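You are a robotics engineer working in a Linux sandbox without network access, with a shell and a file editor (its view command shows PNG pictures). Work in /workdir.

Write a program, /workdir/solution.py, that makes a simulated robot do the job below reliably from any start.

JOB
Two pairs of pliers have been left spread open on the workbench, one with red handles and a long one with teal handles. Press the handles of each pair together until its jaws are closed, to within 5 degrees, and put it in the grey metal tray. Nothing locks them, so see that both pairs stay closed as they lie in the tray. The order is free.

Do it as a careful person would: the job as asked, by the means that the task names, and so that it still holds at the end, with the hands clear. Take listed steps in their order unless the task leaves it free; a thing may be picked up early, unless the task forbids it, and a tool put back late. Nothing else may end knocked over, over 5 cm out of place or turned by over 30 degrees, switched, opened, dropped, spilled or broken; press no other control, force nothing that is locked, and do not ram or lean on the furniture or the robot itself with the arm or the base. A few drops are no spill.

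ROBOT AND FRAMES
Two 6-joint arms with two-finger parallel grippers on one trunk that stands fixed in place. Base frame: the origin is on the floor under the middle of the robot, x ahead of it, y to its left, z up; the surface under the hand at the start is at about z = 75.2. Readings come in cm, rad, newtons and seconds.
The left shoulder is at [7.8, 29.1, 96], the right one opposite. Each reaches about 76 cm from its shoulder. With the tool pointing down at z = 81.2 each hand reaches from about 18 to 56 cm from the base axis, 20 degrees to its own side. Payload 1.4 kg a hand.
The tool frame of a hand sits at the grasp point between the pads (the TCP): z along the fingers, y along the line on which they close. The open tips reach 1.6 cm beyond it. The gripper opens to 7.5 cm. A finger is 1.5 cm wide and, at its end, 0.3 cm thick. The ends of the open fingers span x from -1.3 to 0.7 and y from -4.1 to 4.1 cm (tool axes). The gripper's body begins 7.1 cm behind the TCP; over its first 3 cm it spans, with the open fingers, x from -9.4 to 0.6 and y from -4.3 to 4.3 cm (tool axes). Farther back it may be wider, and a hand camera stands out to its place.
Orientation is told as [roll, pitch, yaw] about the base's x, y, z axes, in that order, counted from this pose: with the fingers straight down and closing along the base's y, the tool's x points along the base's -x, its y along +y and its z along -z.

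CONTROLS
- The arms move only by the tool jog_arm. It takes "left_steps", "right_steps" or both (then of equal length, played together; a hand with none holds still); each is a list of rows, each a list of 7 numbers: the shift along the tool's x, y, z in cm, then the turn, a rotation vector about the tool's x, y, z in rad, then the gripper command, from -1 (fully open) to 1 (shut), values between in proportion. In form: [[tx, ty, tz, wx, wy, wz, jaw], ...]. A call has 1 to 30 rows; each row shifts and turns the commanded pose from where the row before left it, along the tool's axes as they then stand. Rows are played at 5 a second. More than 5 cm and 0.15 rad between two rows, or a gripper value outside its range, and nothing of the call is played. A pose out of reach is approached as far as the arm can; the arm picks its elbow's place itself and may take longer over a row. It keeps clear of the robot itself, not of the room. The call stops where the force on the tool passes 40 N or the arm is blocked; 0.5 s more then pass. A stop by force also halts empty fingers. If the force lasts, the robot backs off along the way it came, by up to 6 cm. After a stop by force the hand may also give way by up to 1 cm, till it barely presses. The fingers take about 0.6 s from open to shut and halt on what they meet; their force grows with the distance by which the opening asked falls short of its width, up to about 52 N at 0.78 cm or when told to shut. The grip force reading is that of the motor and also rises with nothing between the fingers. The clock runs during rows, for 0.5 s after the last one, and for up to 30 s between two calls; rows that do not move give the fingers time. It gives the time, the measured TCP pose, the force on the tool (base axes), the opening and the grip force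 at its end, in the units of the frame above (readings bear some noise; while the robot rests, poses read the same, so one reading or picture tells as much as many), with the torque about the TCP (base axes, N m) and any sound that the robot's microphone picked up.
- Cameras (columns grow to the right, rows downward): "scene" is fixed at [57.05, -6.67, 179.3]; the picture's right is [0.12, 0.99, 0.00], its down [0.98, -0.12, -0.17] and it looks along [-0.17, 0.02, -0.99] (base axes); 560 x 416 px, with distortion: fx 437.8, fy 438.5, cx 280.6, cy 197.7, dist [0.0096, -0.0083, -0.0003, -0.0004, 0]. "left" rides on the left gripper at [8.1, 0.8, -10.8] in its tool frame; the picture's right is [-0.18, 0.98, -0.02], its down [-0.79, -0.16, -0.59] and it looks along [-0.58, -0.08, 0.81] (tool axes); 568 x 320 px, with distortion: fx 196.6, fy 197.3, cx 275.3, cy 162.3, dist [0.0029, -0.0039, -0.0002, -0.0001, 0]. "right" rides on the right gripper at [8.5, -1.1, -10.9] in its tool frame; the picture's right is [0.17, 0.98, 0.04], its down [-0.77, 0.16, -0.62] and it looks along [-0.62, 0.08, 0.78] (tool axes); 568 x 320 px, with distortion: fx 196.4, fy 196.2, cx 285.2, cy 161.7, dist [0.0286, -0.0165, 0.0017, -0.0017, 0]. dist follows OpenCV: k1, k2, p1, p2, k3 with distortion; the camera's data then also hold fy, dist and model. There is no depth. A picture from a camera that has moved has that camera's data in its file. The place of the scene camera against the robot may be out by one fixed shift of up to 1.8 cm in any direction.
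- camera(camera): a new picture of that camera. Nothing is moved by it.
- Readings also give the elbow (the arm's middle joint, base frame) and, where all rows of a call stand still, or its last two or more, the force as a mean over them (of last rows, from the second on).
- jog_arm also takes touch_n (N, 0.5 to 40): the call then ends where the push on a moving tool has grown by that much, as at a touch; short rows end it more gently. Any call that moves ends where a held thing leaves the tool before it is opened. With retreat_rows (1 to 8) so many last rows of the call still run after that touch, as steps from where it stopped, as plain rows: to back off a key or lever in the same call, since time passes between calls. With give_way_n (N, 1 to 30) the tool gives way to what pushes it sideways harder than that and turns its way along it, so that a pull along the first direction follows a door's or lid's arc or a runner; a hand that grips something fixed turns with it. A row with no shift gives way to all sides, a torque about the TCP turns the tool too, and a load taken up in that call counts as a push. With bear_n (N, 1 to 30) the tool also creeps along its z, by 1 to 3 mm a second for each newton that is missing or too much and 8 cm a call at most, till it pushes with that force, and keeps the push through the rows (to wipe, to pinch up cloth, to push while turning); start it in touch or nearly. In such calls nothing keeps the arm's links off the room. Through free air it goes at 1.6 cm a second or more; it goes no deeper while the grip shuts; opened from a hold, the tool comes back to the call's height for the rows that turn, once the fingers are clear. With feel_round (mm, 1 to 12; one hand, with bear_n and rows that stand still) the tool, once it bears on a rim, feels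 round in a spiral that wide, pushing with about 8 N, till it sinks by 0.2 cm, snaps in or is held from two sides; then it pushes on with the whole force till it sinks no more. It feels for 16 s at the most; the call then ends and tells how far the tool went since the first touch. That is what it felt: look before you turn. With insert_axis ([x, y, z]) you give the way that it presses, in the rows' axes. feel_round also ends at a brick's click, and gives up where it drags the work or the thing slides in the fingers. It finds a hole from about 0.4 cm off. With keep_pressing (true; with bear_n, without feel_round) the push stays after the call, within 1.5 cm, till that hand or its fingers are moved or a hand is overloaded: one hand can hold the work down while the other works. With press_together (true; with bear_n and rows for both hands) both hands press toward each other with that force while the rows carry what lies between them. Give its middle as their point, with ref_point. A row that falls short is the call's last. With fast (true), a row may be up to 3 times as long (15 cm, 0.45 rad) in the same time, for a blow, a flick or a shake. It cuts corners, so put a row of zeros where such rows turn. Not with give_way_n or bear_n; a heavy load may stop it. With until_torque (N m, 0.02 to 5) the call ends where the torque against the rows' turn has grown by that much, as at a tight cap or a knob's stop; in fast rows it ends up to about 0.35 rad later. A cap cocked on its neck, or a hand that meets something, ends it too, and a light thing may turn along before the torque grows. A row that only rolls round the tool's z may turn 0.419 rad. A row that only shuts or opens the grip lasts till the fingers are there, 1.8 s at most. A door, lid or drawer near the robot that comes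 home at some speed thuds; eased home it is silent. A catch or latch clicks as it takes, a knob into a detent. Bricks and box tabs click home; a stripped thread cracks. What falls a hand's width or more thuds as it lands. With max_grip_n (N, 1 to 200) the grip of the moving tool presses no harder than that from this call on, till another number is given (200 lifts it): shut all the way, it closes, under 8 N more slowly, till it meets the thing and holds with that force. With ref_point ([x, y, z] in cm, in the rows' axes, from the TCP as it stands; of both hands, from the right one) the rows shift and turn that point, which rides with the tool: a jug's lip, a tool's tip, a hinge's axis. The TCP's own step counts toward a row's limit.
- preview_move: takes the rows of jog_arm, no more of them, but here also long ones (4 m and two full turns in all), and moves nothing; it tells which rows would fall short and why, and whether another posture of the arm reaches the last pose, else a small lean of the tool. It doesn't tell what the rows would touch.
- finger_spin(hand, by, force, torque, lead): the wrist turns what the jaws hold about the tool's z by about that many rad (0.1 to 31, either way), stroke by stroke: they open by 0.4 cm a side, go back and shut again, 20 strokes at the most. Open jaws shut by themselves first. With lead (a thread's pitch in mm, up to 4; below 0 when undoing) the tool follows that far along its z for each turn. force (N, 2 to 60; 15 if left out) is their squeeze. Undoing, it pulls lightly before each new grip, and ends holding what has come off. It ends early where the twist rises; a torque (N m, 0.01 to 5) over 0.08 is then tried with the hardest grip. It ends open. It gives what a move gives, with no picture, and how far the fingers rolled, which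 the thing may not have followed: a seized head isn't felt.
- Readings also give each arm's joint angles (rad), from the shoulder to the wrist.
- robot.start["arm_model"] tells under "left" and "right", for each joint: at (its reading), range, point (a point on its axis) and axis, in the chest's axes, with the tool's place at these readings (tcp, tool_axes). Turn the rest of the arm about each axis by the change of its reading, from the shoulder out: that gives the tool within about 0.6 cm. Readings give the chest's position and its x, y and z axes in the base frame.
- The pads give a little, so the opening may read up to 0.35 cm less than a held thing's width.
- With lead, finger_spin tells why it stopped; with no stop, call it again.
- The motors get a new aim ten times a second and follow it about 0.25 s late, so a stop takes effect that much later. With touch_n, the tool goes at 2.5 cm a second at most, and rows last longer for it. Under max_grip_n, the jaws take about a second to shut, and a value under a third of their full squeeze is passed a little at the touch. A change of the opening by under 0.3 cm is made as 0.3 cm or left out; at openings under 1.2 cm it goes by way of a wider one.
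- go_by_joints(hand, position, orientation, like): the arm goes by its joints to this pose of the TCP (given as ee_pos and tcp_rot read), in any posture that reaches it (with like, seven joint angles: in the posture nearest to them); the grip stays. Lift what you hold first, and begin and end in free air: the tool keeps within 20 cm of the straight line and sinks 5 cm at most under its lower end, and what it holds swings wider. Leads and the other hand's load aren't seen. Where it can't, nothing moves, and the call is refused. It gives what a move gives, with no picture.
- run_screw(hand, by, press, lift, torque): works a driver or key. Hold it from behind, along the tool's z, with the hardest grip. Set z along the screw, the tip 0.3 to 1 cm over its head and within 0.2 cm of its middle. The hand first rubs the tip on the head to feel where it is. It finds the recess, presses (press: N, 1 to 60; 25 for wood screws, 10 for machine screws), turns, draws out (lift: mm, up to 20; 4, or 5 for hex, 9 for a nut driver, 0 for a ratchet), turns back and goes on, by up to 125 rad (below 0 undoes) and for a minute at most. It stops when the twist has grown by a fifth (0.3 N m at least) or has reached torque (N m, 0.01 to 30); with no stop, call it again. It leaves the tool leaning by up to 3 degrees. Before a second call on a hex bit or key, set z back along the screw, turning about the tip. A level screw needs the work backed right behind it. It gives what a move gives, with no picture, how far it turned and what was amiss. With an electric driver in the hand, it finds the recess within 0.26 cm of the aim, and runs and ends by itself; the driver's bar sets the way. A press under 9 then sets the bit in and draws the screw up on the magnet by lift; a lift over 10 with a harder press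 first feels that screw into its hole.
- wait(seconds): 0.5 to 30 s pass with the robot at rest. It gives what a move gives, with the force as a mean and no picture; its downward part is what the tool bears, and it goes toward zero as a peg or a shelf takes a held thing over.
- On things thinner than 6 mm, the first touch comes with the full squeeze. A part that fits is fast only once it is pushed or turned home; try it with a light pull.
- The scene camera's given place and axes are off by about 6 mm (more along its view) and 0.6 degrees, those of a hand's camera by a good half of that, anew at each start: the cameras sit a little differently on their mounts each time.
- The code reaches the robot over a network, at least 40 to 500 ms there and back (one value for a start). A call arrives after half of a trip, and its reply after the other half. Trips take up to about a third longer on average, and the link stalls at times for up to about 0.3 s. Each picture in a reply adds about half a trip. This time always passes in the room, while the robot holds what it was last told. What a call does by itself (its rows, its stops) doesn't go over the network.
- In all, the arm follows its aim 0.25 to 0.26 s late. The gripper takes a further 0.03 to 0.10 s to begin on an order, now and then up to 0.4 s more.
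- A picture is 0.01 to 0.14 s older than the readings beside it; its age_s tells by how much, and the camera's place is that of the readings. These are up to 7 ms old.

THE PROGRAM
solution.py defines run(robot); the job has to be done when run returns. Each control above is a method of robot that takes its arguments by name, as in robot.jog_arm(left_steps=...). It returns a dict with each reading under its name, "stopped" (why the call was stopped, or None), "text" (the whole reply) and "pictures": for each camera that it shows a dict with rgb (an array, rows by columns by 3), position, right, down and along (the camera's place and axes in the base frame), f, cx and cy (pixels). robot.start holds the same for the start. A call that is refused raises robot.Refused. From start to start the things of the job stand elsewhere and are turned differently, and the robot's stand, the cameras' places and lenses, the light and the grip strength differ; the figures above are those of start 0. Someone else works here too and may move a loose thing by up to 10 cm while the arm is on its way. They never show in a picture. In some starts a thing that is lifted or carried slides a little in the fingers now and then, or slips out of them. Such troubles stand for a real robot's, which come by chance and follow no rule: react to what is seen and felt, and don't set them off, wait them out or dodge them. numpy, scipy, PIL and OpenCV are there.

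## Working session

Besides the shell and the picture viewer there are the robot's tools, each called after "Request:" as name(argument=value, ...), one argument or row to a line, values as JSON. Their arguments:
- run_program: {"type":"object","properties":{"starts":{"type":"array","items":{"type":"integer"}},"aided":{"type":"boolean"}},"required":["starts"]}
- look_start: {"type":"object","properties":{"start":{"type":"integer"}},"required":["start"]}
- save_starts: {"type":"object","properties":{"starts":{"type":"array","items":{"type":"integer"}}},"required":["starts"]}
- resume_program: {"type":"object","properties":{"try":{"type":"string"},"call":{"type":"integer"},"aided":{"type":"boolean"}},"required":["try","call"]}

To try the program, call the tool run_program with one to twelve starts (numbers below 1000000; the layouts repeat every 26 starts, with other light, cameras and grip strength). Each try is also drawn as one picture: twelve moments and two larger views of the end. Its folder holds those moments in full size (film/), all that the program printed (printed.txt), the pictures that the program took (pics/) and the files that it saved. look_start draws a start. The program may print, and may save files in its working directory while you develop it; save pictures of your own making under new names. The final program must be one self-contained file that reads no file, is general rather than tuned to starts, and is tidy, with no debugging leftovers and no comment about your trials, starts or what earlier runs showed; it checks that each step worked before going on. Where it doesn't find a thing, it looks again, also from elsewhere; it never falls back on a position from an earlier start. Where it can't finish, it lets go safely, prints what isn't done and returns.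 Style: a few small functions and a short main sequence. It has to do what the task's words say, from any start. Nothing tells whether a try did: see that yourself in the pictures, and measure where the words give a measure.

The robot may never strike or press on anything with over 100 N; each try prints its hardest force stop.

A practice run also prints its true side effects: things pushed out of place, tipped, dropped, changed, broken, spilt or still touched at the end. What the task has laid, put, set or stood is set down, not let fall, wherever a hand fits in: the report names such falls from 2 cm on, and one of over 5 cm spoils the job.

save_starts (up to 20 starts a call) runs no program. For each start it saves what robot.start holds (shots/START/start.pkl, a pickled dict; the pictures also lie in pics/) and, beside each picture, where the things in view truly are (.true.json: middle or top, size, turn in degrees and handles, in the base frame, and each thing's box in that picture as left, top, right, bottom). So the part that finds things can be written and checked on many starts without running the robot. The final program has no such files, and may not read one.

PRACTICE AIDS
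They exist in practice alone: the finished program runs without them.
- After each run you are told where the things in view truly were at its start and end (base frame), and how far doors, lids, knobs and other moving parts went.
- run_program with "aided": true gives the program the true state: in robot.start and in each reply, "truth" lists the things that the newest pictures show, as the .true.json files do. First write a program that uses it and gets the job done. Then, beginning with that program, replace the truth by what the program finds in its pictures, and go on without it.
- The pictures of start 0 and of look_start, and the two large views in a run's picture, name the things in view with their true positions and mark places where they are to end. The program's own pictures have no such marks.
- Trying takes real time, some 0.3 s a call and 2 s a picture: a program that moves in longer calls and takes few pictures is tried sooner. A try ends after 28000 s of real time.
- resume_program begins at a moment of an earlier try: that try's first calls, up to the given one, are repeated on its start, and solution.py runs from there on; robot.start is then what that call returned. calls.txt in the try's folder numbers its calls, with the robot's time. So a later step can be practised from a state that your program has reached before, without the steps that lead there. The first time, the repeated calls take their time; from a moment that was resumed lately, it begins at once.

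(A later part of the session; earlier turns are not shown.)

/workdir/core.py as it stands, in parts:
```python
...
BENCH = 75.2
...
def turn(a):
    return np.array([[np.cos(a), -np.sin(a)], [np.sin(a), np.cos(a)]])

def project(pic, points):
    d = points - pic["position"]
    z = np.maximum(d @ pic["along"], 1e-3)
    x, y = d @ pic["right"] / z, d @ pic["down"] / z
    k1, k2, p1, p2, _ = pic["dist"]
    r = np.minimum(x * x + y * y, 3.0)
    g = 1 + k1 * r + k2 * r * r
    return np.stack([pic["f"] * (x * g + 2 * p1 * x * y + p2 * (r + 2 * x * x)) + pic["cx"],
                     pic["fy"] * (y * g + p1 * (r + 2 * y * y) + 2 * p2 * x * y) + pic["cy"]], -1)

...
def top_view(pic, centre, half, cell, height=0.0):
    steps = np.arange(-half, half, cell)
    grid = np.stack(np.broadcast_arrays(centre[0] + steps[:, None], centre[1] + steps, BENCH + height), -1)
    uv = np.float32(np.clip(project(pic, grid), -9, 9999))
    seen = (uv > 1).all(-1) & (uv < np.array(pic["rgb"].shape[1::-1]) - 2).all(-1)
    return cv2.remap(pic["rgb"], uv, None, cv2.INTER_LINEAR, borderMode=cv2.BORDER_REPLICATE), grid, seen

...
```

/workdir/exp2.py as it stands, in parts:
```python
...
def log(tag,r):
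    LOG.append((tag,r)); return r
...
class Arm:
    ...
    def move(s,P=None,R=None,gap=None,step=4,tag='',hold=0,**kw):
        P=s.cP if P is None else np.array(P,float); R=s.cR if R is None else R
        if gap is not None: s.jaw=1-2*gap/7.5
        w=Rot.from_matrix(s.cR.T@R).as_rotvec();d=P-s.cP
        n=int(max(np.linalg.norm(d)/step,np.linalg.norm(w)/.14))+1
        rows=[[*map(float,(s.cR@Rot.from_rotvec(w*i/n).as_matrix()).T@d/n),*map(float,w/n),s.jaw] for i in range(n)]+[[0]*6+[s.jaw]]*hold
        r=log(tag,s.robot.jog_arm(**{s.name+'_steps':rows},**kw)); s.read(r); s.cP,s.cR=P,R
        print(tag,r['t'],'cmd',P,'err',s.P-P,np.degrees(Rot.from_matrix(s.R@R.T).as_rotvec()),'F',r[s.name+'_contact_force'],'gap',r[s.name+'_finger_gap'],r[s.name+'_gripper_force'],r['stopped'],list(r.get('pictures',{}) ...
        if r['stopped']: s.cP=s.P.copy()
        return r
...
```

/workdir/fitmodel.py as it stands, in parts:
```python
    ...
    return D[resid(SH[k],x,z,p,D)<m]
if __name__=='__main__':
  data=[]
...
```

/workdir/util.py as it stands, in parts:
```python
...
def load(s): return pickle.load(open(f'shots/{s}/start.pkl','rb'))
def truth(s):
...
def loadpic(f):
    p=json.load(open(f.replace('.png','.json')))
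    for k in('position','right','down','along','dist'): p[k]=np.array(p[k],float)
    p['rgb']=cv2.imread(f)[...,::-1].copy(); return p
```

```bash
cd /workdir; cat > tv.py <<'E'
from util import *
from core import *
import glob
def scenes():
    out=[]
    for s in sorted(int(x) for x in os.listdir('shots')): out.append((s,load(s)['pictures']['scene']))
    for f in sorted(glob.glob('runs/005_*')): out.append((int(f.split('start')[1]),loadpic(glob.glob(f+'/pics/003_scene.png')[0])))
    return sorted(out,key=lambda a:a[0])
def sheet(ims,cols,f='a.png'):
    ims=ims+[ims[0]*0]*(-len(ims)%cols)
    cv2.imwrite(f,np.vstack([np.hstack(ims[i:i+cols]) for i in range(0,len(ims),cols)])[...,::-1])
if __name__=='__main__':
    ims=[]
    for s,p in scenes()[26:]:
        v,g,seen=top_view(p,(50,0),48,.4);v[~seen]=0;cv2.putText(v,str(s),(3,20),0,.7,(255,255,0),2);ims.append(v)
    sheet(ims,7)
E
python3 tv.py
```

```text
Traceback (most recent call last):
  File "/workdir/tv.py", line 14, in <module>
    for s,p in scenes()[26:]:
               ~~~~~~^^
  File "/workdir/tv.py", line 7, in scenes
    for f in sorted(glob.glob('runs/005_*')): out.append((int(f.split('start')[1]),loadpic(glob.glob(f+'/pics/003_scene.png')[0])))
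                                                                                           ~~~~~~~~~~~~~~~~~~~~~~~~~~~~~~~~~~^^^
IndexError: list index out of range
```

View /workdir/a.png

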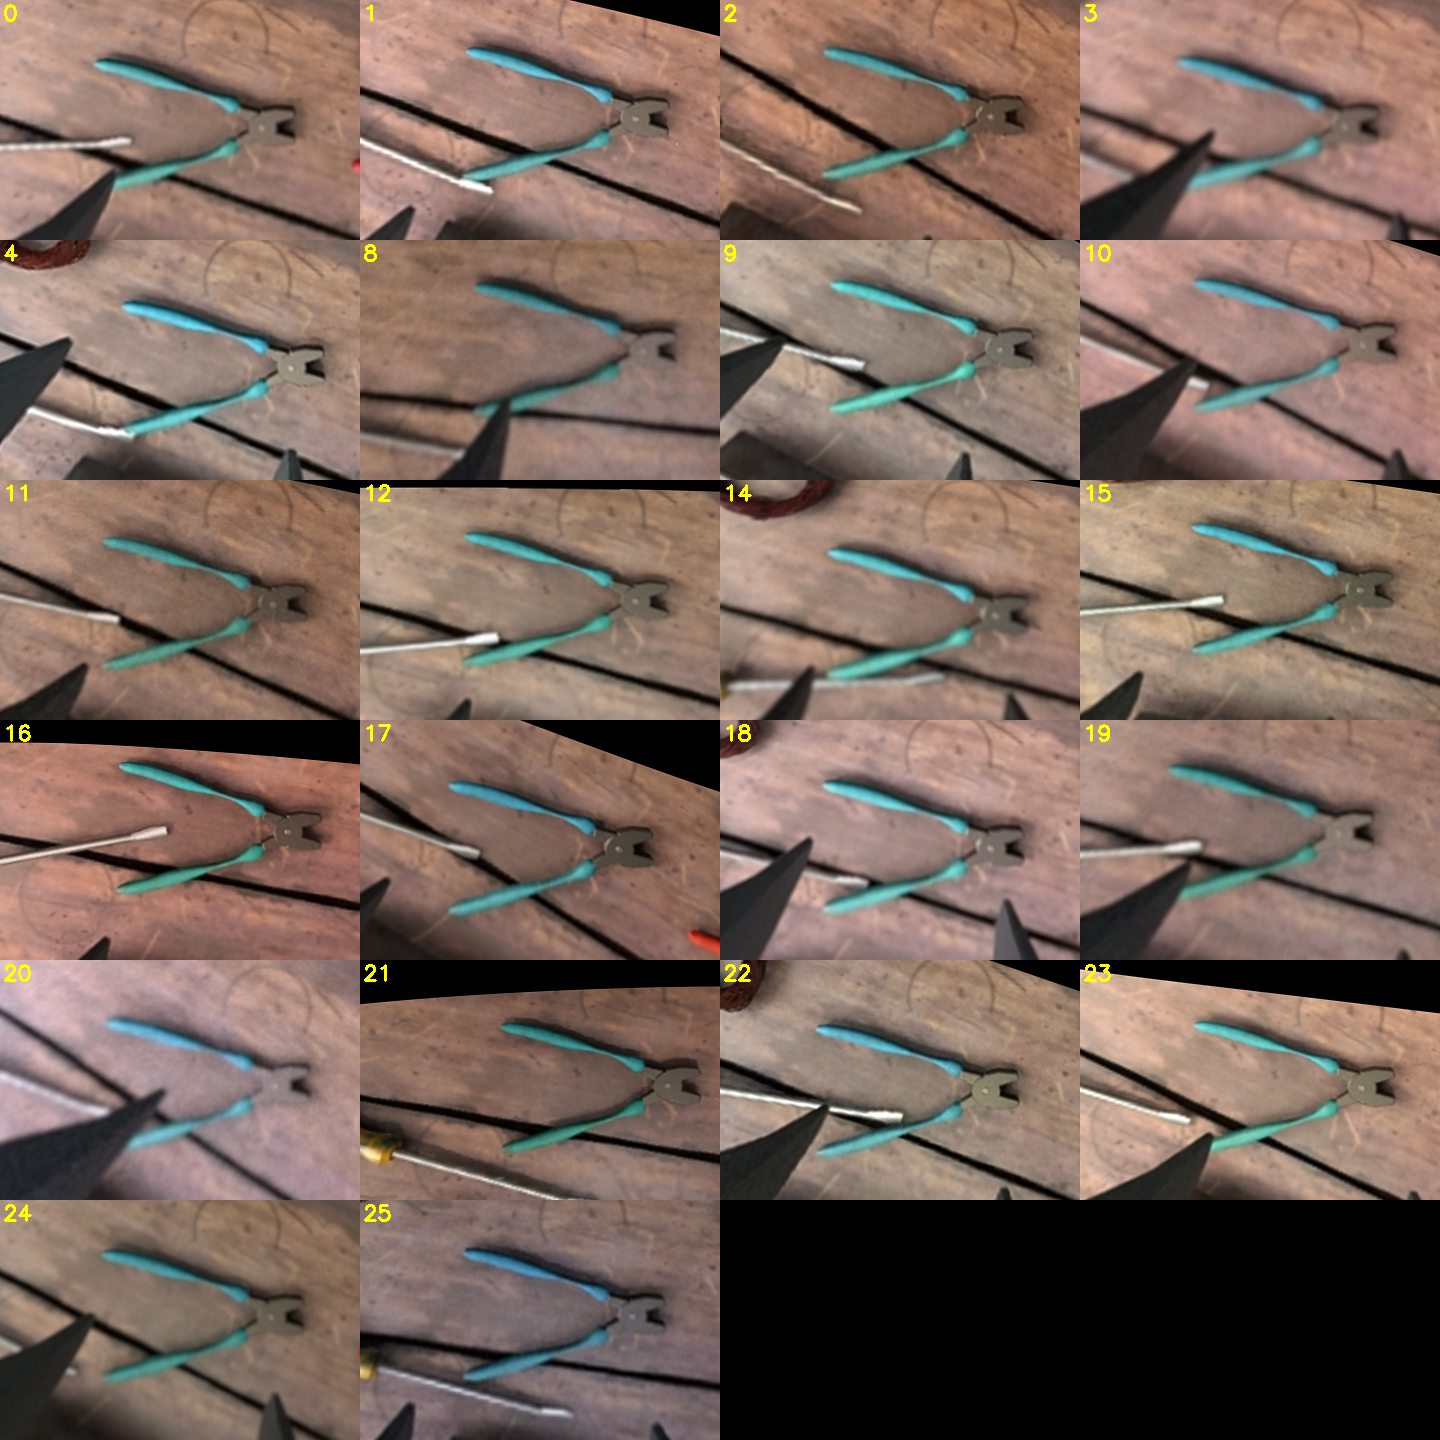

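```bash
cd /workdir; sed -i "s|glob.glob(f+'/pics/003_scene.png')\[0\]|sorted(glob.glob(f+'/pics/*_scene.png'))[-1]|" tv.py; python3 tv.py
```

```text
(no output)
```

View /workdir/a.png

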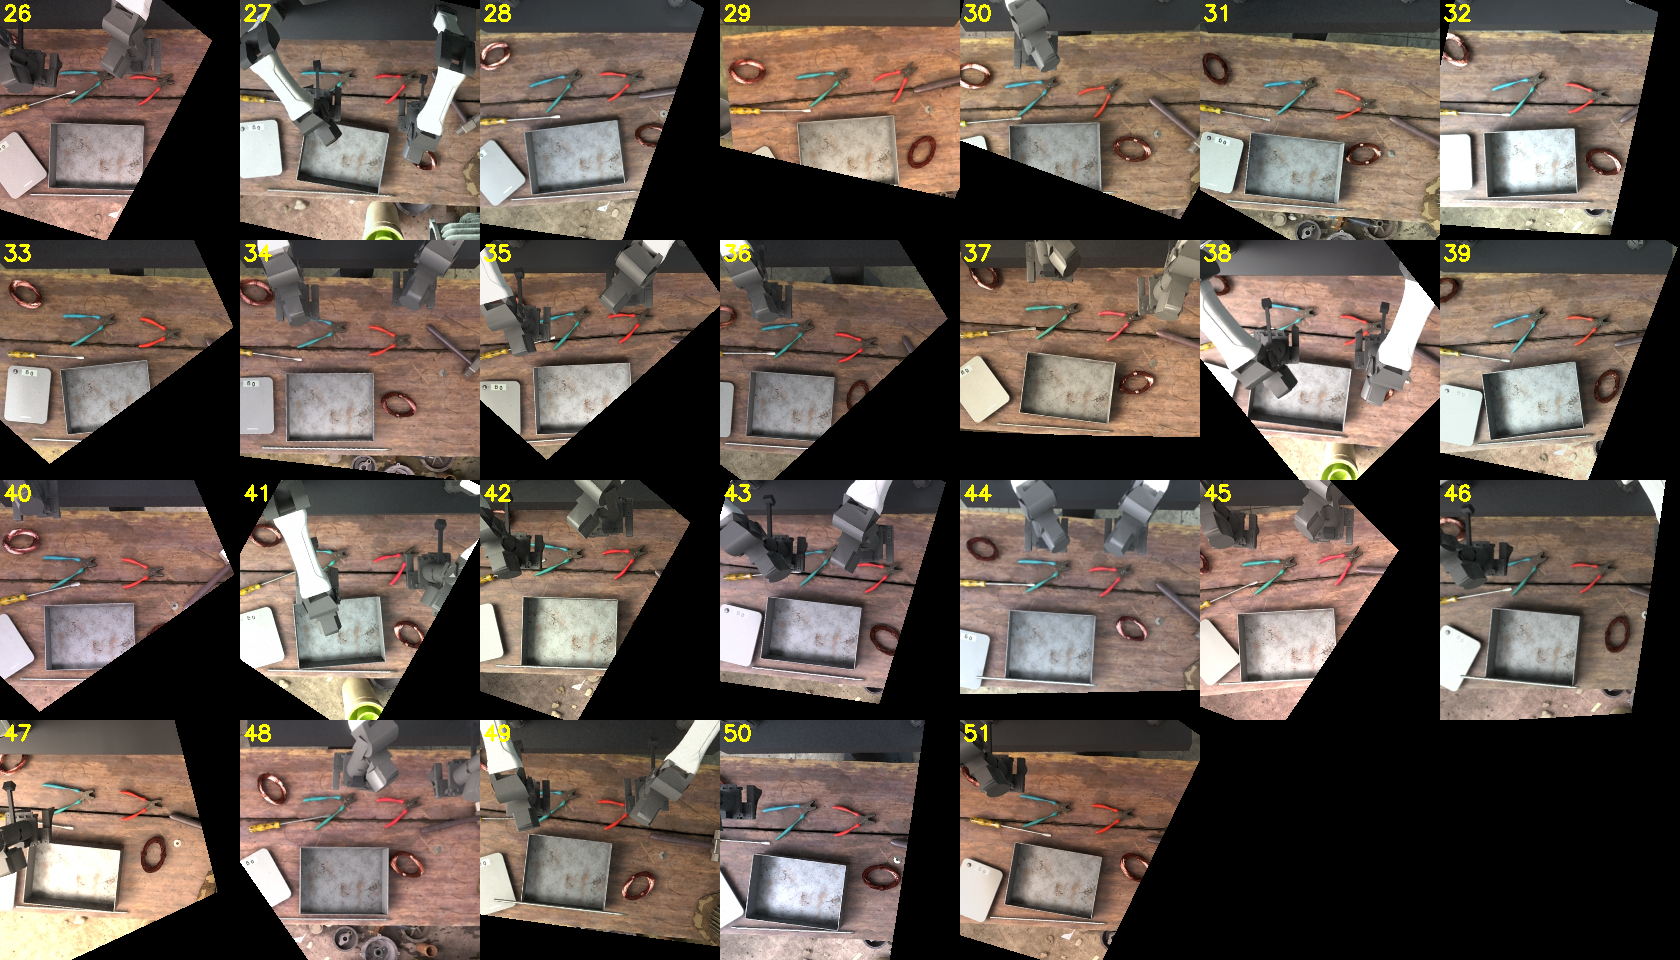

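```bash
cd /workdir; cat > find.py <<'E'
from core import *
from scipy.ndimage import gaussian_filter1d, maximum_filter1d
AREA=((50,0),54)
def brownness(rgb):
    r, g, b = np.moveaxis(np.float32(rgb), -1, 0)
    return (r - (g + b) / 2) / (r + g + b + 30)

def best_match(image, grid, stencils):
    found = []
    for stencil in stencils:
        score = cv2.filter2D(image, -1, stencil, borderType=cv2.BORDER_CONSTANT)
        at = np.unravel_index(score.argmax(), score.shape)
        found.append((score[at], grid[at][:2]))
    return found

def wall_scores(pic, centre, angle, span, offsets):
    out, along = turn(angle).T
    xy = centre + offsets[:, None, None] * out + np.linspace(-span, span, 50)[:, None] * along
    edges, steps = [], []
    for height in (0, 5.5):
        uv = np.float32(project(pic, np.dstack([xy, np.full(xy.shape[:2], BENCH + height)])))
        rgb = cv2.remap(np.float32(pic["rgb"]), uv, None, cv2.INTER_LINEAR, borderValue=[np.nan] * 3)
        light, brown = [np.nan_to_num(gaussian_filter1d(v, s, 0, order=1) * s).mean(1) for v, s in ((np.log(rgb.mean(2) + 20), 1.5), (brownness(rgb), 3))]
        edges.append(np.sqrt(maximum_filter1d(abs(light), 3 if height else 7)))
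        steps.append(brown)
    from_outside = (pic["position"][:2] - centre) @ out > offsets
    return edges[0] + edges[1] + 25 * np.where(from_outside, *steps)

def find_tray(pic):
    view, grid, seen = top_view(pic, *AREA, 0.6, 2.5)
    brown = cv2.medianBlur(brownness(view), 5)
    grey, wood = np.percentile(brown[seen], [12, 75])
    greyness = np.float32(np.clip((grey + wood - 2 * brown) / (wood - grey), -1, 1) * seen)
    cells = np.moveaxis(np.mgrid[-45:46, -45:46], 0, -1) * 0.6
    angles = np.radians(np.arange(-90, 90, 4))
    outside = [(abs(cells @ turn(a)) - [12.5, 17]).max(-1) for a in angles]
    found = best_match(greyness, grid, [(o < -1) / (o < -1).sum() - (abs(o - 2.5) < 1.5) / (abs(o - 2.5) < 1.5).sum() for o in outside])
    k = np.argmax([f[0] for f in found])
    centre, fits = found[k][1], []
    for angle in angles[k] + np.radians(np.arange(-10, 10.1, 0.5)):
        walls, total = [], 0
        for side in range(4):
            usual, span = ((12, 13), (16.5, 8.5))[side % 2]
            offsets = usual + np.arange(-6, 6, 0.1)
            score = wall_scores(pic, centre, angle + side * np.pi / 2, span, offsets)
            walls.append((offsets[score.argmax()],score.max()))
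            total += score.max()
        fits.append((total, angle, np.array(walls)))
    total, angle, walls = max(fits, key=lambda f: f[0])
    w=walls[:,0]
    return centre + turn(angle) @ (w[:2] - w[2:]) / 2, angle, (w[:2] + w[2:]) / 2, found[k][0], walls[:,1]
if __name__=='__main__':
    from tv import *
    import time
    np.set_printoptions(precision=2,suppress=True,linewidth=200)
    ims=[]
    for s,p in scenes():
        t0=time.time();c,a,h,q,w=find_tray(p);t=truth(s%26)
        T=t and t['copper scrap tray_top']
        print(s,round(q,2),w,*((c-T['top'][:2],round(np.degrees(a)+90-T['yaw'],1),2*h-T['size'][::-1]) if T else (c,np.degrees(a),2*h)),round(time.time()-t0,1))
        v,g,seen=top_view(p,c,24,.25,5.5);v[~seen]=0
        for sx in(1,-1):
            for sy in(1,-1):
                u=(turn(a)@(h*[sx,sy])+24)/.25;cv2.circle(v,(int(round(u[1])),int(round(u[0]))),2,(0,255,0),-1)
        cv2.putText(v,str(s),(3,20),0,.7,(255,255,0),2);ims.append(v)
    sheet(ims,9)
E
python3 find.py
```

```text
0 1.41 [1.24 1.53 1.75 1.37] [ 0.59 -1.38] 0.5 [1.4 1.8] 0.3
1 1.51 [1.25 1.53 1.27 1.21] [-0.06 -1.03] -1.0 [1.7 1.8] 0.6
2 1.01 [1.11 0.98 0.95 1.29] [-0.71 -1.28] 0.0 [0.9 1.1] 0.3
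3 1.38 [1.17 1.35 1.57 1.43] [ 1.01 -1.03] -0.5 [1.4 1.7] 0.3
4 1.27 [1.22 1.11 1.1  1.23] [-0.06  0.96] 0.5 [1.6 0.2] 0.5
5 1.51 [1.51 1.38 1.32 1.46] [68.13 -9.62] -6.5 [23.6 36. ] 0.3
6 1.48 [1.62 1.66 1.42 1.54] [ 64.81 -10.33] 2.5 [25.2 34.9] 0.3
7 1.43 [1.13 1.27 1.29 1.28] [64.32 -4.59] 6.000000000000001 [24.8 32.9] 0.3
8 1.48 [1.2  1.05 1.9  1.32] [-1.29 -0.  ] -0.5 [1.4 1.5] 0.5
9 1.13 [0.42 1.37 1.44 1.09] [-1.01 -0.89] -0.5 [1.6 1.4] 0.3
10 1.33 [1.27 1.2  1.14 1.23] [-0.24 -0.22] 1.0 [2.5 0.8] 0.3
11 1.25 [1.36 1.2  1.37 1.  ] [ 0.63 -0.41] -0.5 [1.4 1.3] 0.5
12 1.21 [1.24 0.73 1.38 1.13] [ 0.25 -0.63] -1.0 [1.5 2. ] 0.5
13 1.14 [1.07 1.52 1.09 1.29] [65.66 -8.91] 8.0 [23.6 35.9] 0.3
14 1.4 [1.49 1.8  1.49 1.34] [ 1.78 -0.1 ] -0.5 [0.6 1.2] 0.5
15 1.4 [1.13 1.16 0.7  1.23] [-0.48 -0.15] 0.0 [-0.6  1.7] 0.5
16 1.08 [1.05 1.25 0.91 1.63] [-0.59  0.27] -1.0 [0.8 1.9] 0.5
17 1.33 [1.48 1.13 1.7  1.28] [ 1.6  -2.62] 0.5 [1.7 1.1] 0.5
18 1.46 [1.19 1.14 1.81 1.38] [ 0.44 -0.4 ] -0.5 [1.  0.6] 0.5
19 0.96 [1.12 1.1  1.83 1.2 ] [ 0.38 -2.08] 0.0 [2.4 2. ] 0.5
20 1.4 [1.36 1.23 1.78 1.31] [0.43 0.24] 1.0 [2.1 2.1] 0.5
21 1.39 [1.19 0.97 1.68 1.29] [0.06 3.4 ] 1.0 [0.8 1. ] 0.5
22 1.39 [1.44 1.9  1.24 1.17] [ 2.55 -0.76] 0.5 [4.1 1.8] 0.5
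23 1.43 [1.52 1.04 1.57 1.28] [0.32 0.49] -0.5 [1.9 1.8] 0.6
24 1.13 [0.89 0.92 1.91 1.39] [-0.32 -1.15] 0.5 [1.6 1.9] 0.6
25 1.55 [1.6  1.39 1.9  1.48] [-0.84 -0.45] 0.5 [1.1 1. ] 0.6
26 1.33 [1.66 0.98 1.84 1.47] [ 0.62 -0.95] 0.5 [4.4 1. ] 0.6
27 1.28 [1.42 1.7  1.03 1.26] [ 1.62 -0.92] -1.0 [-0.3  1.8] 0.6
28 1.3 [1.27 1.01 1.63 1.18] [-0.02  0.89] 0.0 [1.7 1.1] 0.5
29 1.08 [0.24 1.45 1.59 1.34] [-2.37 -0.66] -0.5 [-0.4  2.2] 0.5
30 1.15 [0.17 1.49 1.38 0.97] [-4.63 -0.62] 0.5 [-8.2  2.1] 0.5
31 1.45 [1.84 1.38 1.41 1.79] [ 69.23 -10.86] -6.5 [23.6 35.9] 0.5
32 1.14 [1.3  1.18 1.63 0.97] [ 66.02 -10.13] 2.5000000000000004 [24.9 33.4] 0.5
33 1.26 [0.66 1.18 1.35 1.39] [64.88 -4.32] 6.5 [25.  33.1] 0.5
34 1.39 [1.43 1.55 1.46 1.29] [-0.35 -0.44] -0.5 [2.1 2. ] 0.5
35 1.17 [0.82 0.65 2.12 1.47] [0.53 0.85] -0.5 [1.4 1.8] 0.5
36 1.45 [1.56 1.26 1.54 1.26] [-1.82  1.07] 0.5 [1.3 0.8] 0.5
37 1.67 [1.69 1.74 1.49 1.29] [-0.69  0.73] 0.0 [1.3 1.6] 0.5
38 1.0 [0.92 0.42 0.6  0.53] [-14.36  30.98] -92.0 [-0.3  4.1] 0.5
39 1.06 [1.52 1.2  1.74 1.13] [65.41 -9.08] 7.499999999999999 [25.6 35.7] 0.5
40 1.33 [1.21 1.37 1.45 1.4 ] [-1.22 -0.38] -0.5 [1.6 1.6] 0.6
41 1.45 [1.47 1.17 0.75 1.7 ] [0.8 1.3] 0.0 [0.3 1.6] 0.5
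42 1.33 [1.62 1.63 1.57 1.31] [-0.61  1.04] 0.0 [1.5 0.9] 0.5
43 1.39 [1.37 1.14 1.69 1.24] [1.07 1.48] 0.0 [1.4 1.3] 0.5
44 1.47 [1.37 1.45 1.48 1.19] [-0.45 -0.46] -1.0 [2.3 1.4] 0.5
45 1.08 [1.34 0.95 1.42 1.15] [-1.28  0.42] 0.0 [1.9 1.4] 0.5
46 1.23 [1.01 0.99 1.4  1.05] [ 1.45 -0.92] 0.5 [1.6 1.3] 0.5
47 1.1 [0.85 1.42 1.34 1.12] [ 0.5  -2.01] 0.0 [-0.5  0.5] 0.5
48 1.57 [1.55 1.6  1.4  1.62] [-1.31  0.4 ] 0.5 [2.  1.7] 0.5
49 1.46 [1.6  1.52 1.84 1.59] [ 0.52 -0.72] -0.5 [1.9 1.7] 0.5
50 1.1 [1.34 1.09 1.47 1.06] [0.88 1.27] 0.5 [1.6 1.8] 0.5
51 1.47 [1.57 1.23 2.14 1.44] [-0.45  0.1 ] 0.0 [1.1 0.4] 0.5
```

View /workdir/a.png

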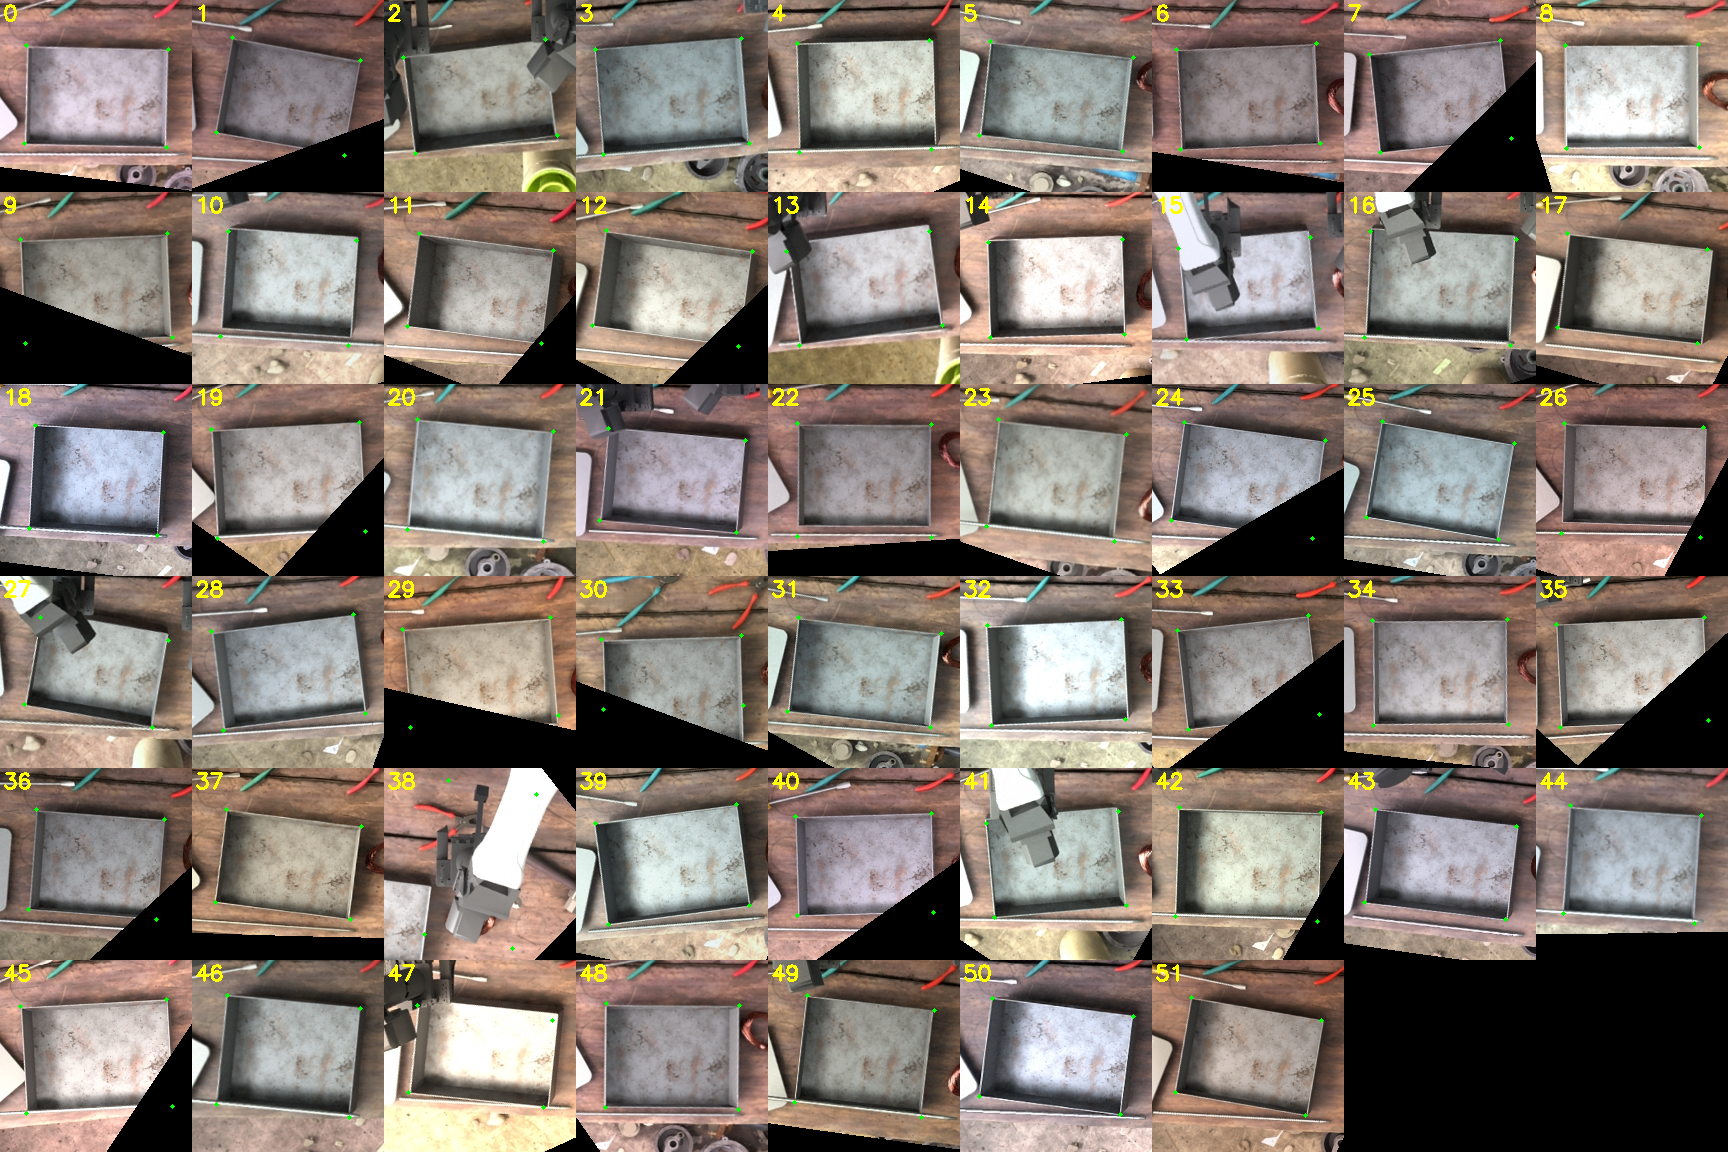

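```bash
cd /workdir; cat > main.py <<'E'
"""Close the red and the teal pliers by their handles and lay them in the grey tray.

All places are kept in the frame of the scene camera's picture of the bench. Each hand learns
where it truly is in that frame by matching the bench's grain in its own camera's picture.
A pair of pliers is told as (x, y, yaw, opening): its pivot, the way of its jaws, their angle.
"""
from collections import namedtuple

import cv2
import numpy as np
from scipy.interpolate import PchipInterpolator
from scipy.ndimage import gaussian_filter1d, maximum_filter1d
from scipy.optimize import least_squares
from scipy.spatial.transform import Rotation as Rot

BENCH = 75.2                # height given to the bench in the scene camera's frame
WORK_AREA = (50, 0), 54     # middle and half width of the square that is searched
RIM = 5.5                   # height of the tray's walls
TIP, PAD = 1.6, -0.3        # the fingertips' place along the tool's z and x
OPEN = 7.5
CLOSED = np.radians(3.5)    # jaws count as closed below this angle
MAX_LEAN = np.radians(42)
UP = np.array([0.0, 0.0, 1.0])
DOWN = np.diag([-1.0, 1.0, -1.0])

# Lengths from the pivot: to the nose, and back to the balance point. The handle of the closed
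# pair is a row of (distance back, offset to the side, radius).
Kind = namedtuple("Kind", "nose balance handle")
KINDS = {
    "teal": Kind(3.6, 7.0, [(3.47, 1.2, .75), (5.0, 1.42, .46), (7.09, 1.56, .24), (8.98, 1.57, .47),
                            (11.68, 1.56, .72), (14.81, 1.58, .65), (17.21, 1.41, .49)]),
    "red": Kind(4.5, 4.0, [(3.34, 1.23, .74), (5.13, 1.58, .44), (6.69, 1.9, .49), (8.88, 2.19, .67),
                           (10.96, 2.23, .63), (12.9, 1.96, .48)]),
}
NECK = 3.3                  # this far behind the pivot, spread handles fit between the fingers

Tray = namedtuple("Tray", "centre angle half")
Scene = namedtuple("Scene", "picture tray pliers")
Spot = namedtuple("Spot", "cost xy yaw")


class Mishap(Exception):
    """A step did not work out; the bench has to be looked at anew."""


# ---------------------------------------------------------------- geometry and cameras

def turn(angle):
    return np.array([[np.cos(angle), -np.sin(angle)], [np.sin(angle), np.cos(angle)]])


def way(angle):
    return np.stack([np.cos(angle), np.sin(angle)], -1)


def wrap(angle):
    return (angle + np.pi) % (2 * np.pi) - np.pi


def project(pic, points):
    d = points - pic["position"]
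    z = np.maximum(d @ pic["along"], 1e-3)
    x, y = d @ pic["right"] / z, d @ pic["down"] / z
    k1, k2, p1, p2 = pic["dist"][:4]
    r = np.minimum(x * x + y * y, 3.0)
    g = 1 + k1 * r + k2 * r * r
    return np.stack([pic["f"] * (x * g + 2 * p1 * x * y + p2 * (r + 2 * x * x)) + pic["cx"],
                     pic["fy"] * (y * g + p1 * (r + 2 * y * y) + 2 * p2 * x * y) + pic["cy"]], -1)


def rays(pic, pixels):
    lens = np.array([[pic["f"], 0, pic["cx"]], [0, pic["fy"], pic["cy"]], [0, 0, 1]])
    n = cv2.undistortPoints(np.float64(pixels).reshape(-1, 1, 2), lens, np.array(pic["dist"]))[:, 0]
    d = n[:, :1] * pic["right"] + n[:, 1:] * pic["down"] + pic["along"]
    return d / np.linalg.norm(d, axis=1, keepdims=True)


def top_view(pic, centre, half, cell, height=0.0):
    """The picture laid on a level square: its colours, its points, and which of them are in view."""
    steps = np.arange(-half, half, cell)
    grid = np.stack(np.broadcast_arrays(centre[0] + steps[:, None], centre[1] + steps, BENCH + height), -1)
    uv = np.float32(np.clip(project(pic, grid), -9, 9999))
    seen = (uv > 1).all(-1) & (uv < np.array(pic["rgb"].shape[1::-1]) - 2).all(-1)
    return cv2.remap(pic["rgb"], uv, None, cv2.INTER_LINEAR, borderMode=cv2.BORDER_REPLICATE), grid, seen


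def stencil_cells(half, cell):
    n = int(half / cell)
    return np.moveaxis(np.mgrid[-n:n + 1, -n:n + 1], 0, -1) * cell


def best_place(image, grid, inside, around):
    """By how much, and where, the image stands out most inside a stencil against around it."""
    stencil = inside / inside.sum() - around / around.sum()
    score = cv2.filter2D(np.float32(image), -1, stencil, borderType=cv2.BORDER_REPLICATE)
    return score.max(), grid[np.unravel_index(score.argmax(), score.shape)][:2]


# ---------------------------------------------------------------- where a hand truly is

def grain(rgb):
    light = np.log(np.float32(rgb).mean(2) + 25)
    band = cv2.GaussianBlur(light, (0, 0), 1.2) - cv2.GaussianBlur(light, (0, 0), 4)
    return band / np.sqrt(cv2.GaussianBlur(band * band, (0, 0), 5) + 1e-4)


def grain_matches(pic, overview, reach, cell=0.15, half=16):
    """Pixels of a hand's picture, and the points of the bench that show the same grain."""
    centre = pic["position"] + 10 * pic["along"]
    own, grid, seen = top_view(pic, centre, 30, cell)
    ref, _, known = top_view(overview, centre, 30, cell)
    own, ref, wide, pairs = grain(own), grain(ref), half + reach, []
    for i, j in np.mgrid[wide:len(own) - wide:12, wide:len(own) - wide:12].reshape(2, -1).T:
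        patch = np.s_[i - half:i + half + 1, j - half:j + half + 1]
        if not (seen[patch].all() and known[patch].all()):
            continue
        m = cv2.matchTemplate(ref[i - wide:i + wide + 1, j - wide:j + wide + 1], own[patch], cv2.TM_CCOEFF_NORMED)
        u, v = np.unravel_index(m.argmax(), m.shape)
        if m[u, v] > 0.5 and 0 < min(u, v) and max(u, v) < 2 * reach:
            du, dv = [(a - c) / (2 * (a + c) - 4 * b - 1e-6) for a, b, c in (m[u - 1:u + 2, v], m[u, v - 1:v + 2])]
            pairs.append((grid[i, j], grid[i, j] + cell * np.array([u + du - reach, v + dv - reach, 0])))
    pairs = np.reshape(pairs, (-1, 2, 3))
    return project(pic, pairs[:, 0]), pairs[:, 1]


def corrected(pic, tcp, error):
    rot = Rot.from_rotvec(error[3:]).as_matrix()
    axes = {name: rot @ pic[name] for name in ("right", "down", "along")}
    return dict(pic, position=tcp + error[:3] + rot @ (pic["position"] - tcp), **axes)


def pose_error(pic, overview, tcp, error):
    """Shift and turn from a hand's pose as read to its pose as seen; None if the grain doesn't tell."""
    for reach, scales in ((36, (10, 4, 2)), (10, (2, 1)), (4, (1,))):
        pixels, points = grain_matches(corrected(pic, tcp, error), overview, reach)
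        if len(points) < 12:
            return None
        for scale in scales:
            fit = least_squares(lambda e: (project(corrected(pic, tcp, e), points) - pixels).ravel(), error,
                                loss="cauchy", f_scale=scale, x_scale=[1, 1, 1, .05, .05, .05])
            error = fit.x
    agreeing = (np.linalg.norm(fit.fun.reshape(-1, 2), axis=1) < 2).sum()
    return error if agreeing >= 40 and abs(error[:3]).max() < 6 and abs(error[3:]).max() < 0.2 else None


# ---------------------------------------------------------------- the pliers

def tint(rgb, colour):
    r, g, b = np.moveaxis(np.float32(rgb), -1, 0)
    return (r - np.maximum(g, b) if colour == "red" else (g + b) / 2 - r) / (r + g + b + 150)


def smooth_handle(rows):
    rows = np.array(rows)
    back = np.linspace(rows[0, 0], rows[-1, 0], 45)
    return np.c_[-back, PchipInterpolator(rows[:, 0], rows[:, 1:])(back)]


HANDLES = {colour: smooth_handle(kind.handle) for colour, kind in KINDS.items()}


def beads(colour, pose):
    """Both handles as strings of beads: their middles and radii."""
    handle = HANDLES[colour]
    xy = np.vstack([handle[:, :2] * [1, s] @ turn(pose[2] - s * pose[3] / 2).T for s in (1, -1)]) + pose[:2]
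    return np.c_[xy, np.full(len(xy), BENCH + 0.7)], np.tile(handle[:, 2], 2)


def off_handles(colour, pose, xy):
    middles, radii = beads(colour, pose)
    return (np.linalg.norm(xy[..., None, :] - middles[::2, :2], axis=-1) - radii[::2]).min(-1)


def behind_pivot(pose, back):
    return pose[:2] - back * way(pose[2])


def spine(colour, xy, yaw):
    """Points from the nose to the handles' ends of pliers that have their balance point at xy."""
    kind = KINDS[colour]
    along = kind.balance + np.linspace(kind.nose - 1.5, 1.0 - kind.handle[-1][0], 10)
    return xy[..., None, :] + along[:, None] * way(yaw)[..., None, :]


def fit_pliers(pic, colour, pose):
    """Fit the handles to the coloured outline near a pose; gives how well they fit (0 to 1) and the pose."""
    view, grid, seen = top_view(pic, behind_pivot(pose, 9), 12, 0.25, 0.7)
    near = tint(view, colour)[seen & (off_handles(colour, pose, grid[..., :2]) < 2)]
    if len(near) < 300 or np.ptp(np.percentile(near, [45, 95])) < 0.05:
        return 0.0, pose
    shade = cv2.resize(tint(pic["rgb"], colour), None, fx=3, fy=3, interpolation=cv2.INTER_CUBIC)
    mask = np.uint8(shade > np.percentile(near, [45, 95]).mean())
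    outlines = [c[::4, 0] for c in cv2.findContours(mask, cv2.RETR_LIST, cv2.CHAIN_APPROX_NONE)[0] if len(c) > 45]
    if not outlines:
        return 0.0, pose
    edge = rays(pic, (np.vstack(outlines) - 1) / 3)

    def gaps(p):
        middles, radii = beads(colour, p)
        d = middles - pic["position"]
        return np.sqrt(np.maximum((d * d).sum(1) - (edge @ d.T) ** 2, 0)) - radii

    edge = edge[gaps(pose).min(1) < 1.5]
    if len(edge) < 30:
        return 0.0, pose
    for scale in (0.5, 0.12):
        pose = least_squares(lambda p: gaps(p).min(1), pose, loss="cauchy", f_scale=scale, x_scale=[1, 1, .1, .1]).x
    left = gaps(pose)
    return np.exp(-(left.min(1) / 0.25) ** 2).mean() * (left.min(0) < 0.3).mean(), pose


def find_pliers(pic, colour, cell=0.35):
    """Search the whole bench for a pair, however it is turned and spread; None if it isn't seen."""
    view, grid, seen = top_view(pic, *WORK_AREA, cell, 0.7)
    shade = np.where(seen, tint(view, colour), np.median(tint(view, colour)[seen]))
    cells, guesses = stencil_cells(12, cell), []
    for yaw in np.radians(np.arange(0, 360, 6)):
        for opening in np.radians([0, 8, 16, 24, 32]):
            pose = np.r_[9 * way(yaw), yaw, opening]
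            off = off_handles(colour, pose, cells)
            score, xy = best_place(shade, grid, off < 0, abs(off - 0.9) < 0.5)
            guesses.append((score, pose + np.r_[xy, 0, 0]))
    guesses.sort(key=lambda guess: -guess[0])
    quality, pose = max((fit_pliers(pic, colour, pose) for _, pose in guesses[:8]), key=lambda fit: fit[0])
    return pose if quality > 0.45 else None


# ---------------------------------------------------------------- the tray

def brownness(rgb):
    r, g, b = np.moveaxis(np.float32(rgb), -1, 0)
    return (r - (g + b) / 2) / (r + g + b + 30)


def find_wall(pic, centre, angle, usual, span):
    """Score and distance of the wall in one direction: edges at its foot and rim, and wood beyond it."""
    offsets = usual + np.arange(-6, 6, 0.1)
    xy = centre + offsets[:, None, None] * way(angle) + np.linspace(-span, span, 50)[:, None] * way(angle + np.pi / 2)
    edges, browning = 0, []
    for height, play in ((0, 7), (RIM, 3)):
        uv = np.float32(project(pic, np.dstack([xy, np.full(xy.shape[:2], BENCH + height)])))
        rgb = cv2.remap(np.float32(pic["rgb"]), uv, None, cv2.INTER_LINEAR, borderValue=[np.nan] * 3)
        light, brown = [np.nan_to_num(blur * gaussian_filter1d(values, blur, 0, order=1)).mean(1)
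                        for values, blur in ((np.log(rgb.mean(2) + 20), 1.5), (brownness(rgb), 3))]
        edges += np.sqrt(maximum_filter1d(abs(light), play))
        browning.append(brown)
    seen_from_outside = (pic["position"][:2] - centre) @ way(angle) > offsets
    score = edges + 25 * np.where(seen_from_outside, *browning)
    return score.max(), offsets[score.argmax()]


def find_tray(pic, usual=(12.5, 17), cell=0.6):
    """The large grey rectangle with walls round it; None if it isn't seen."""
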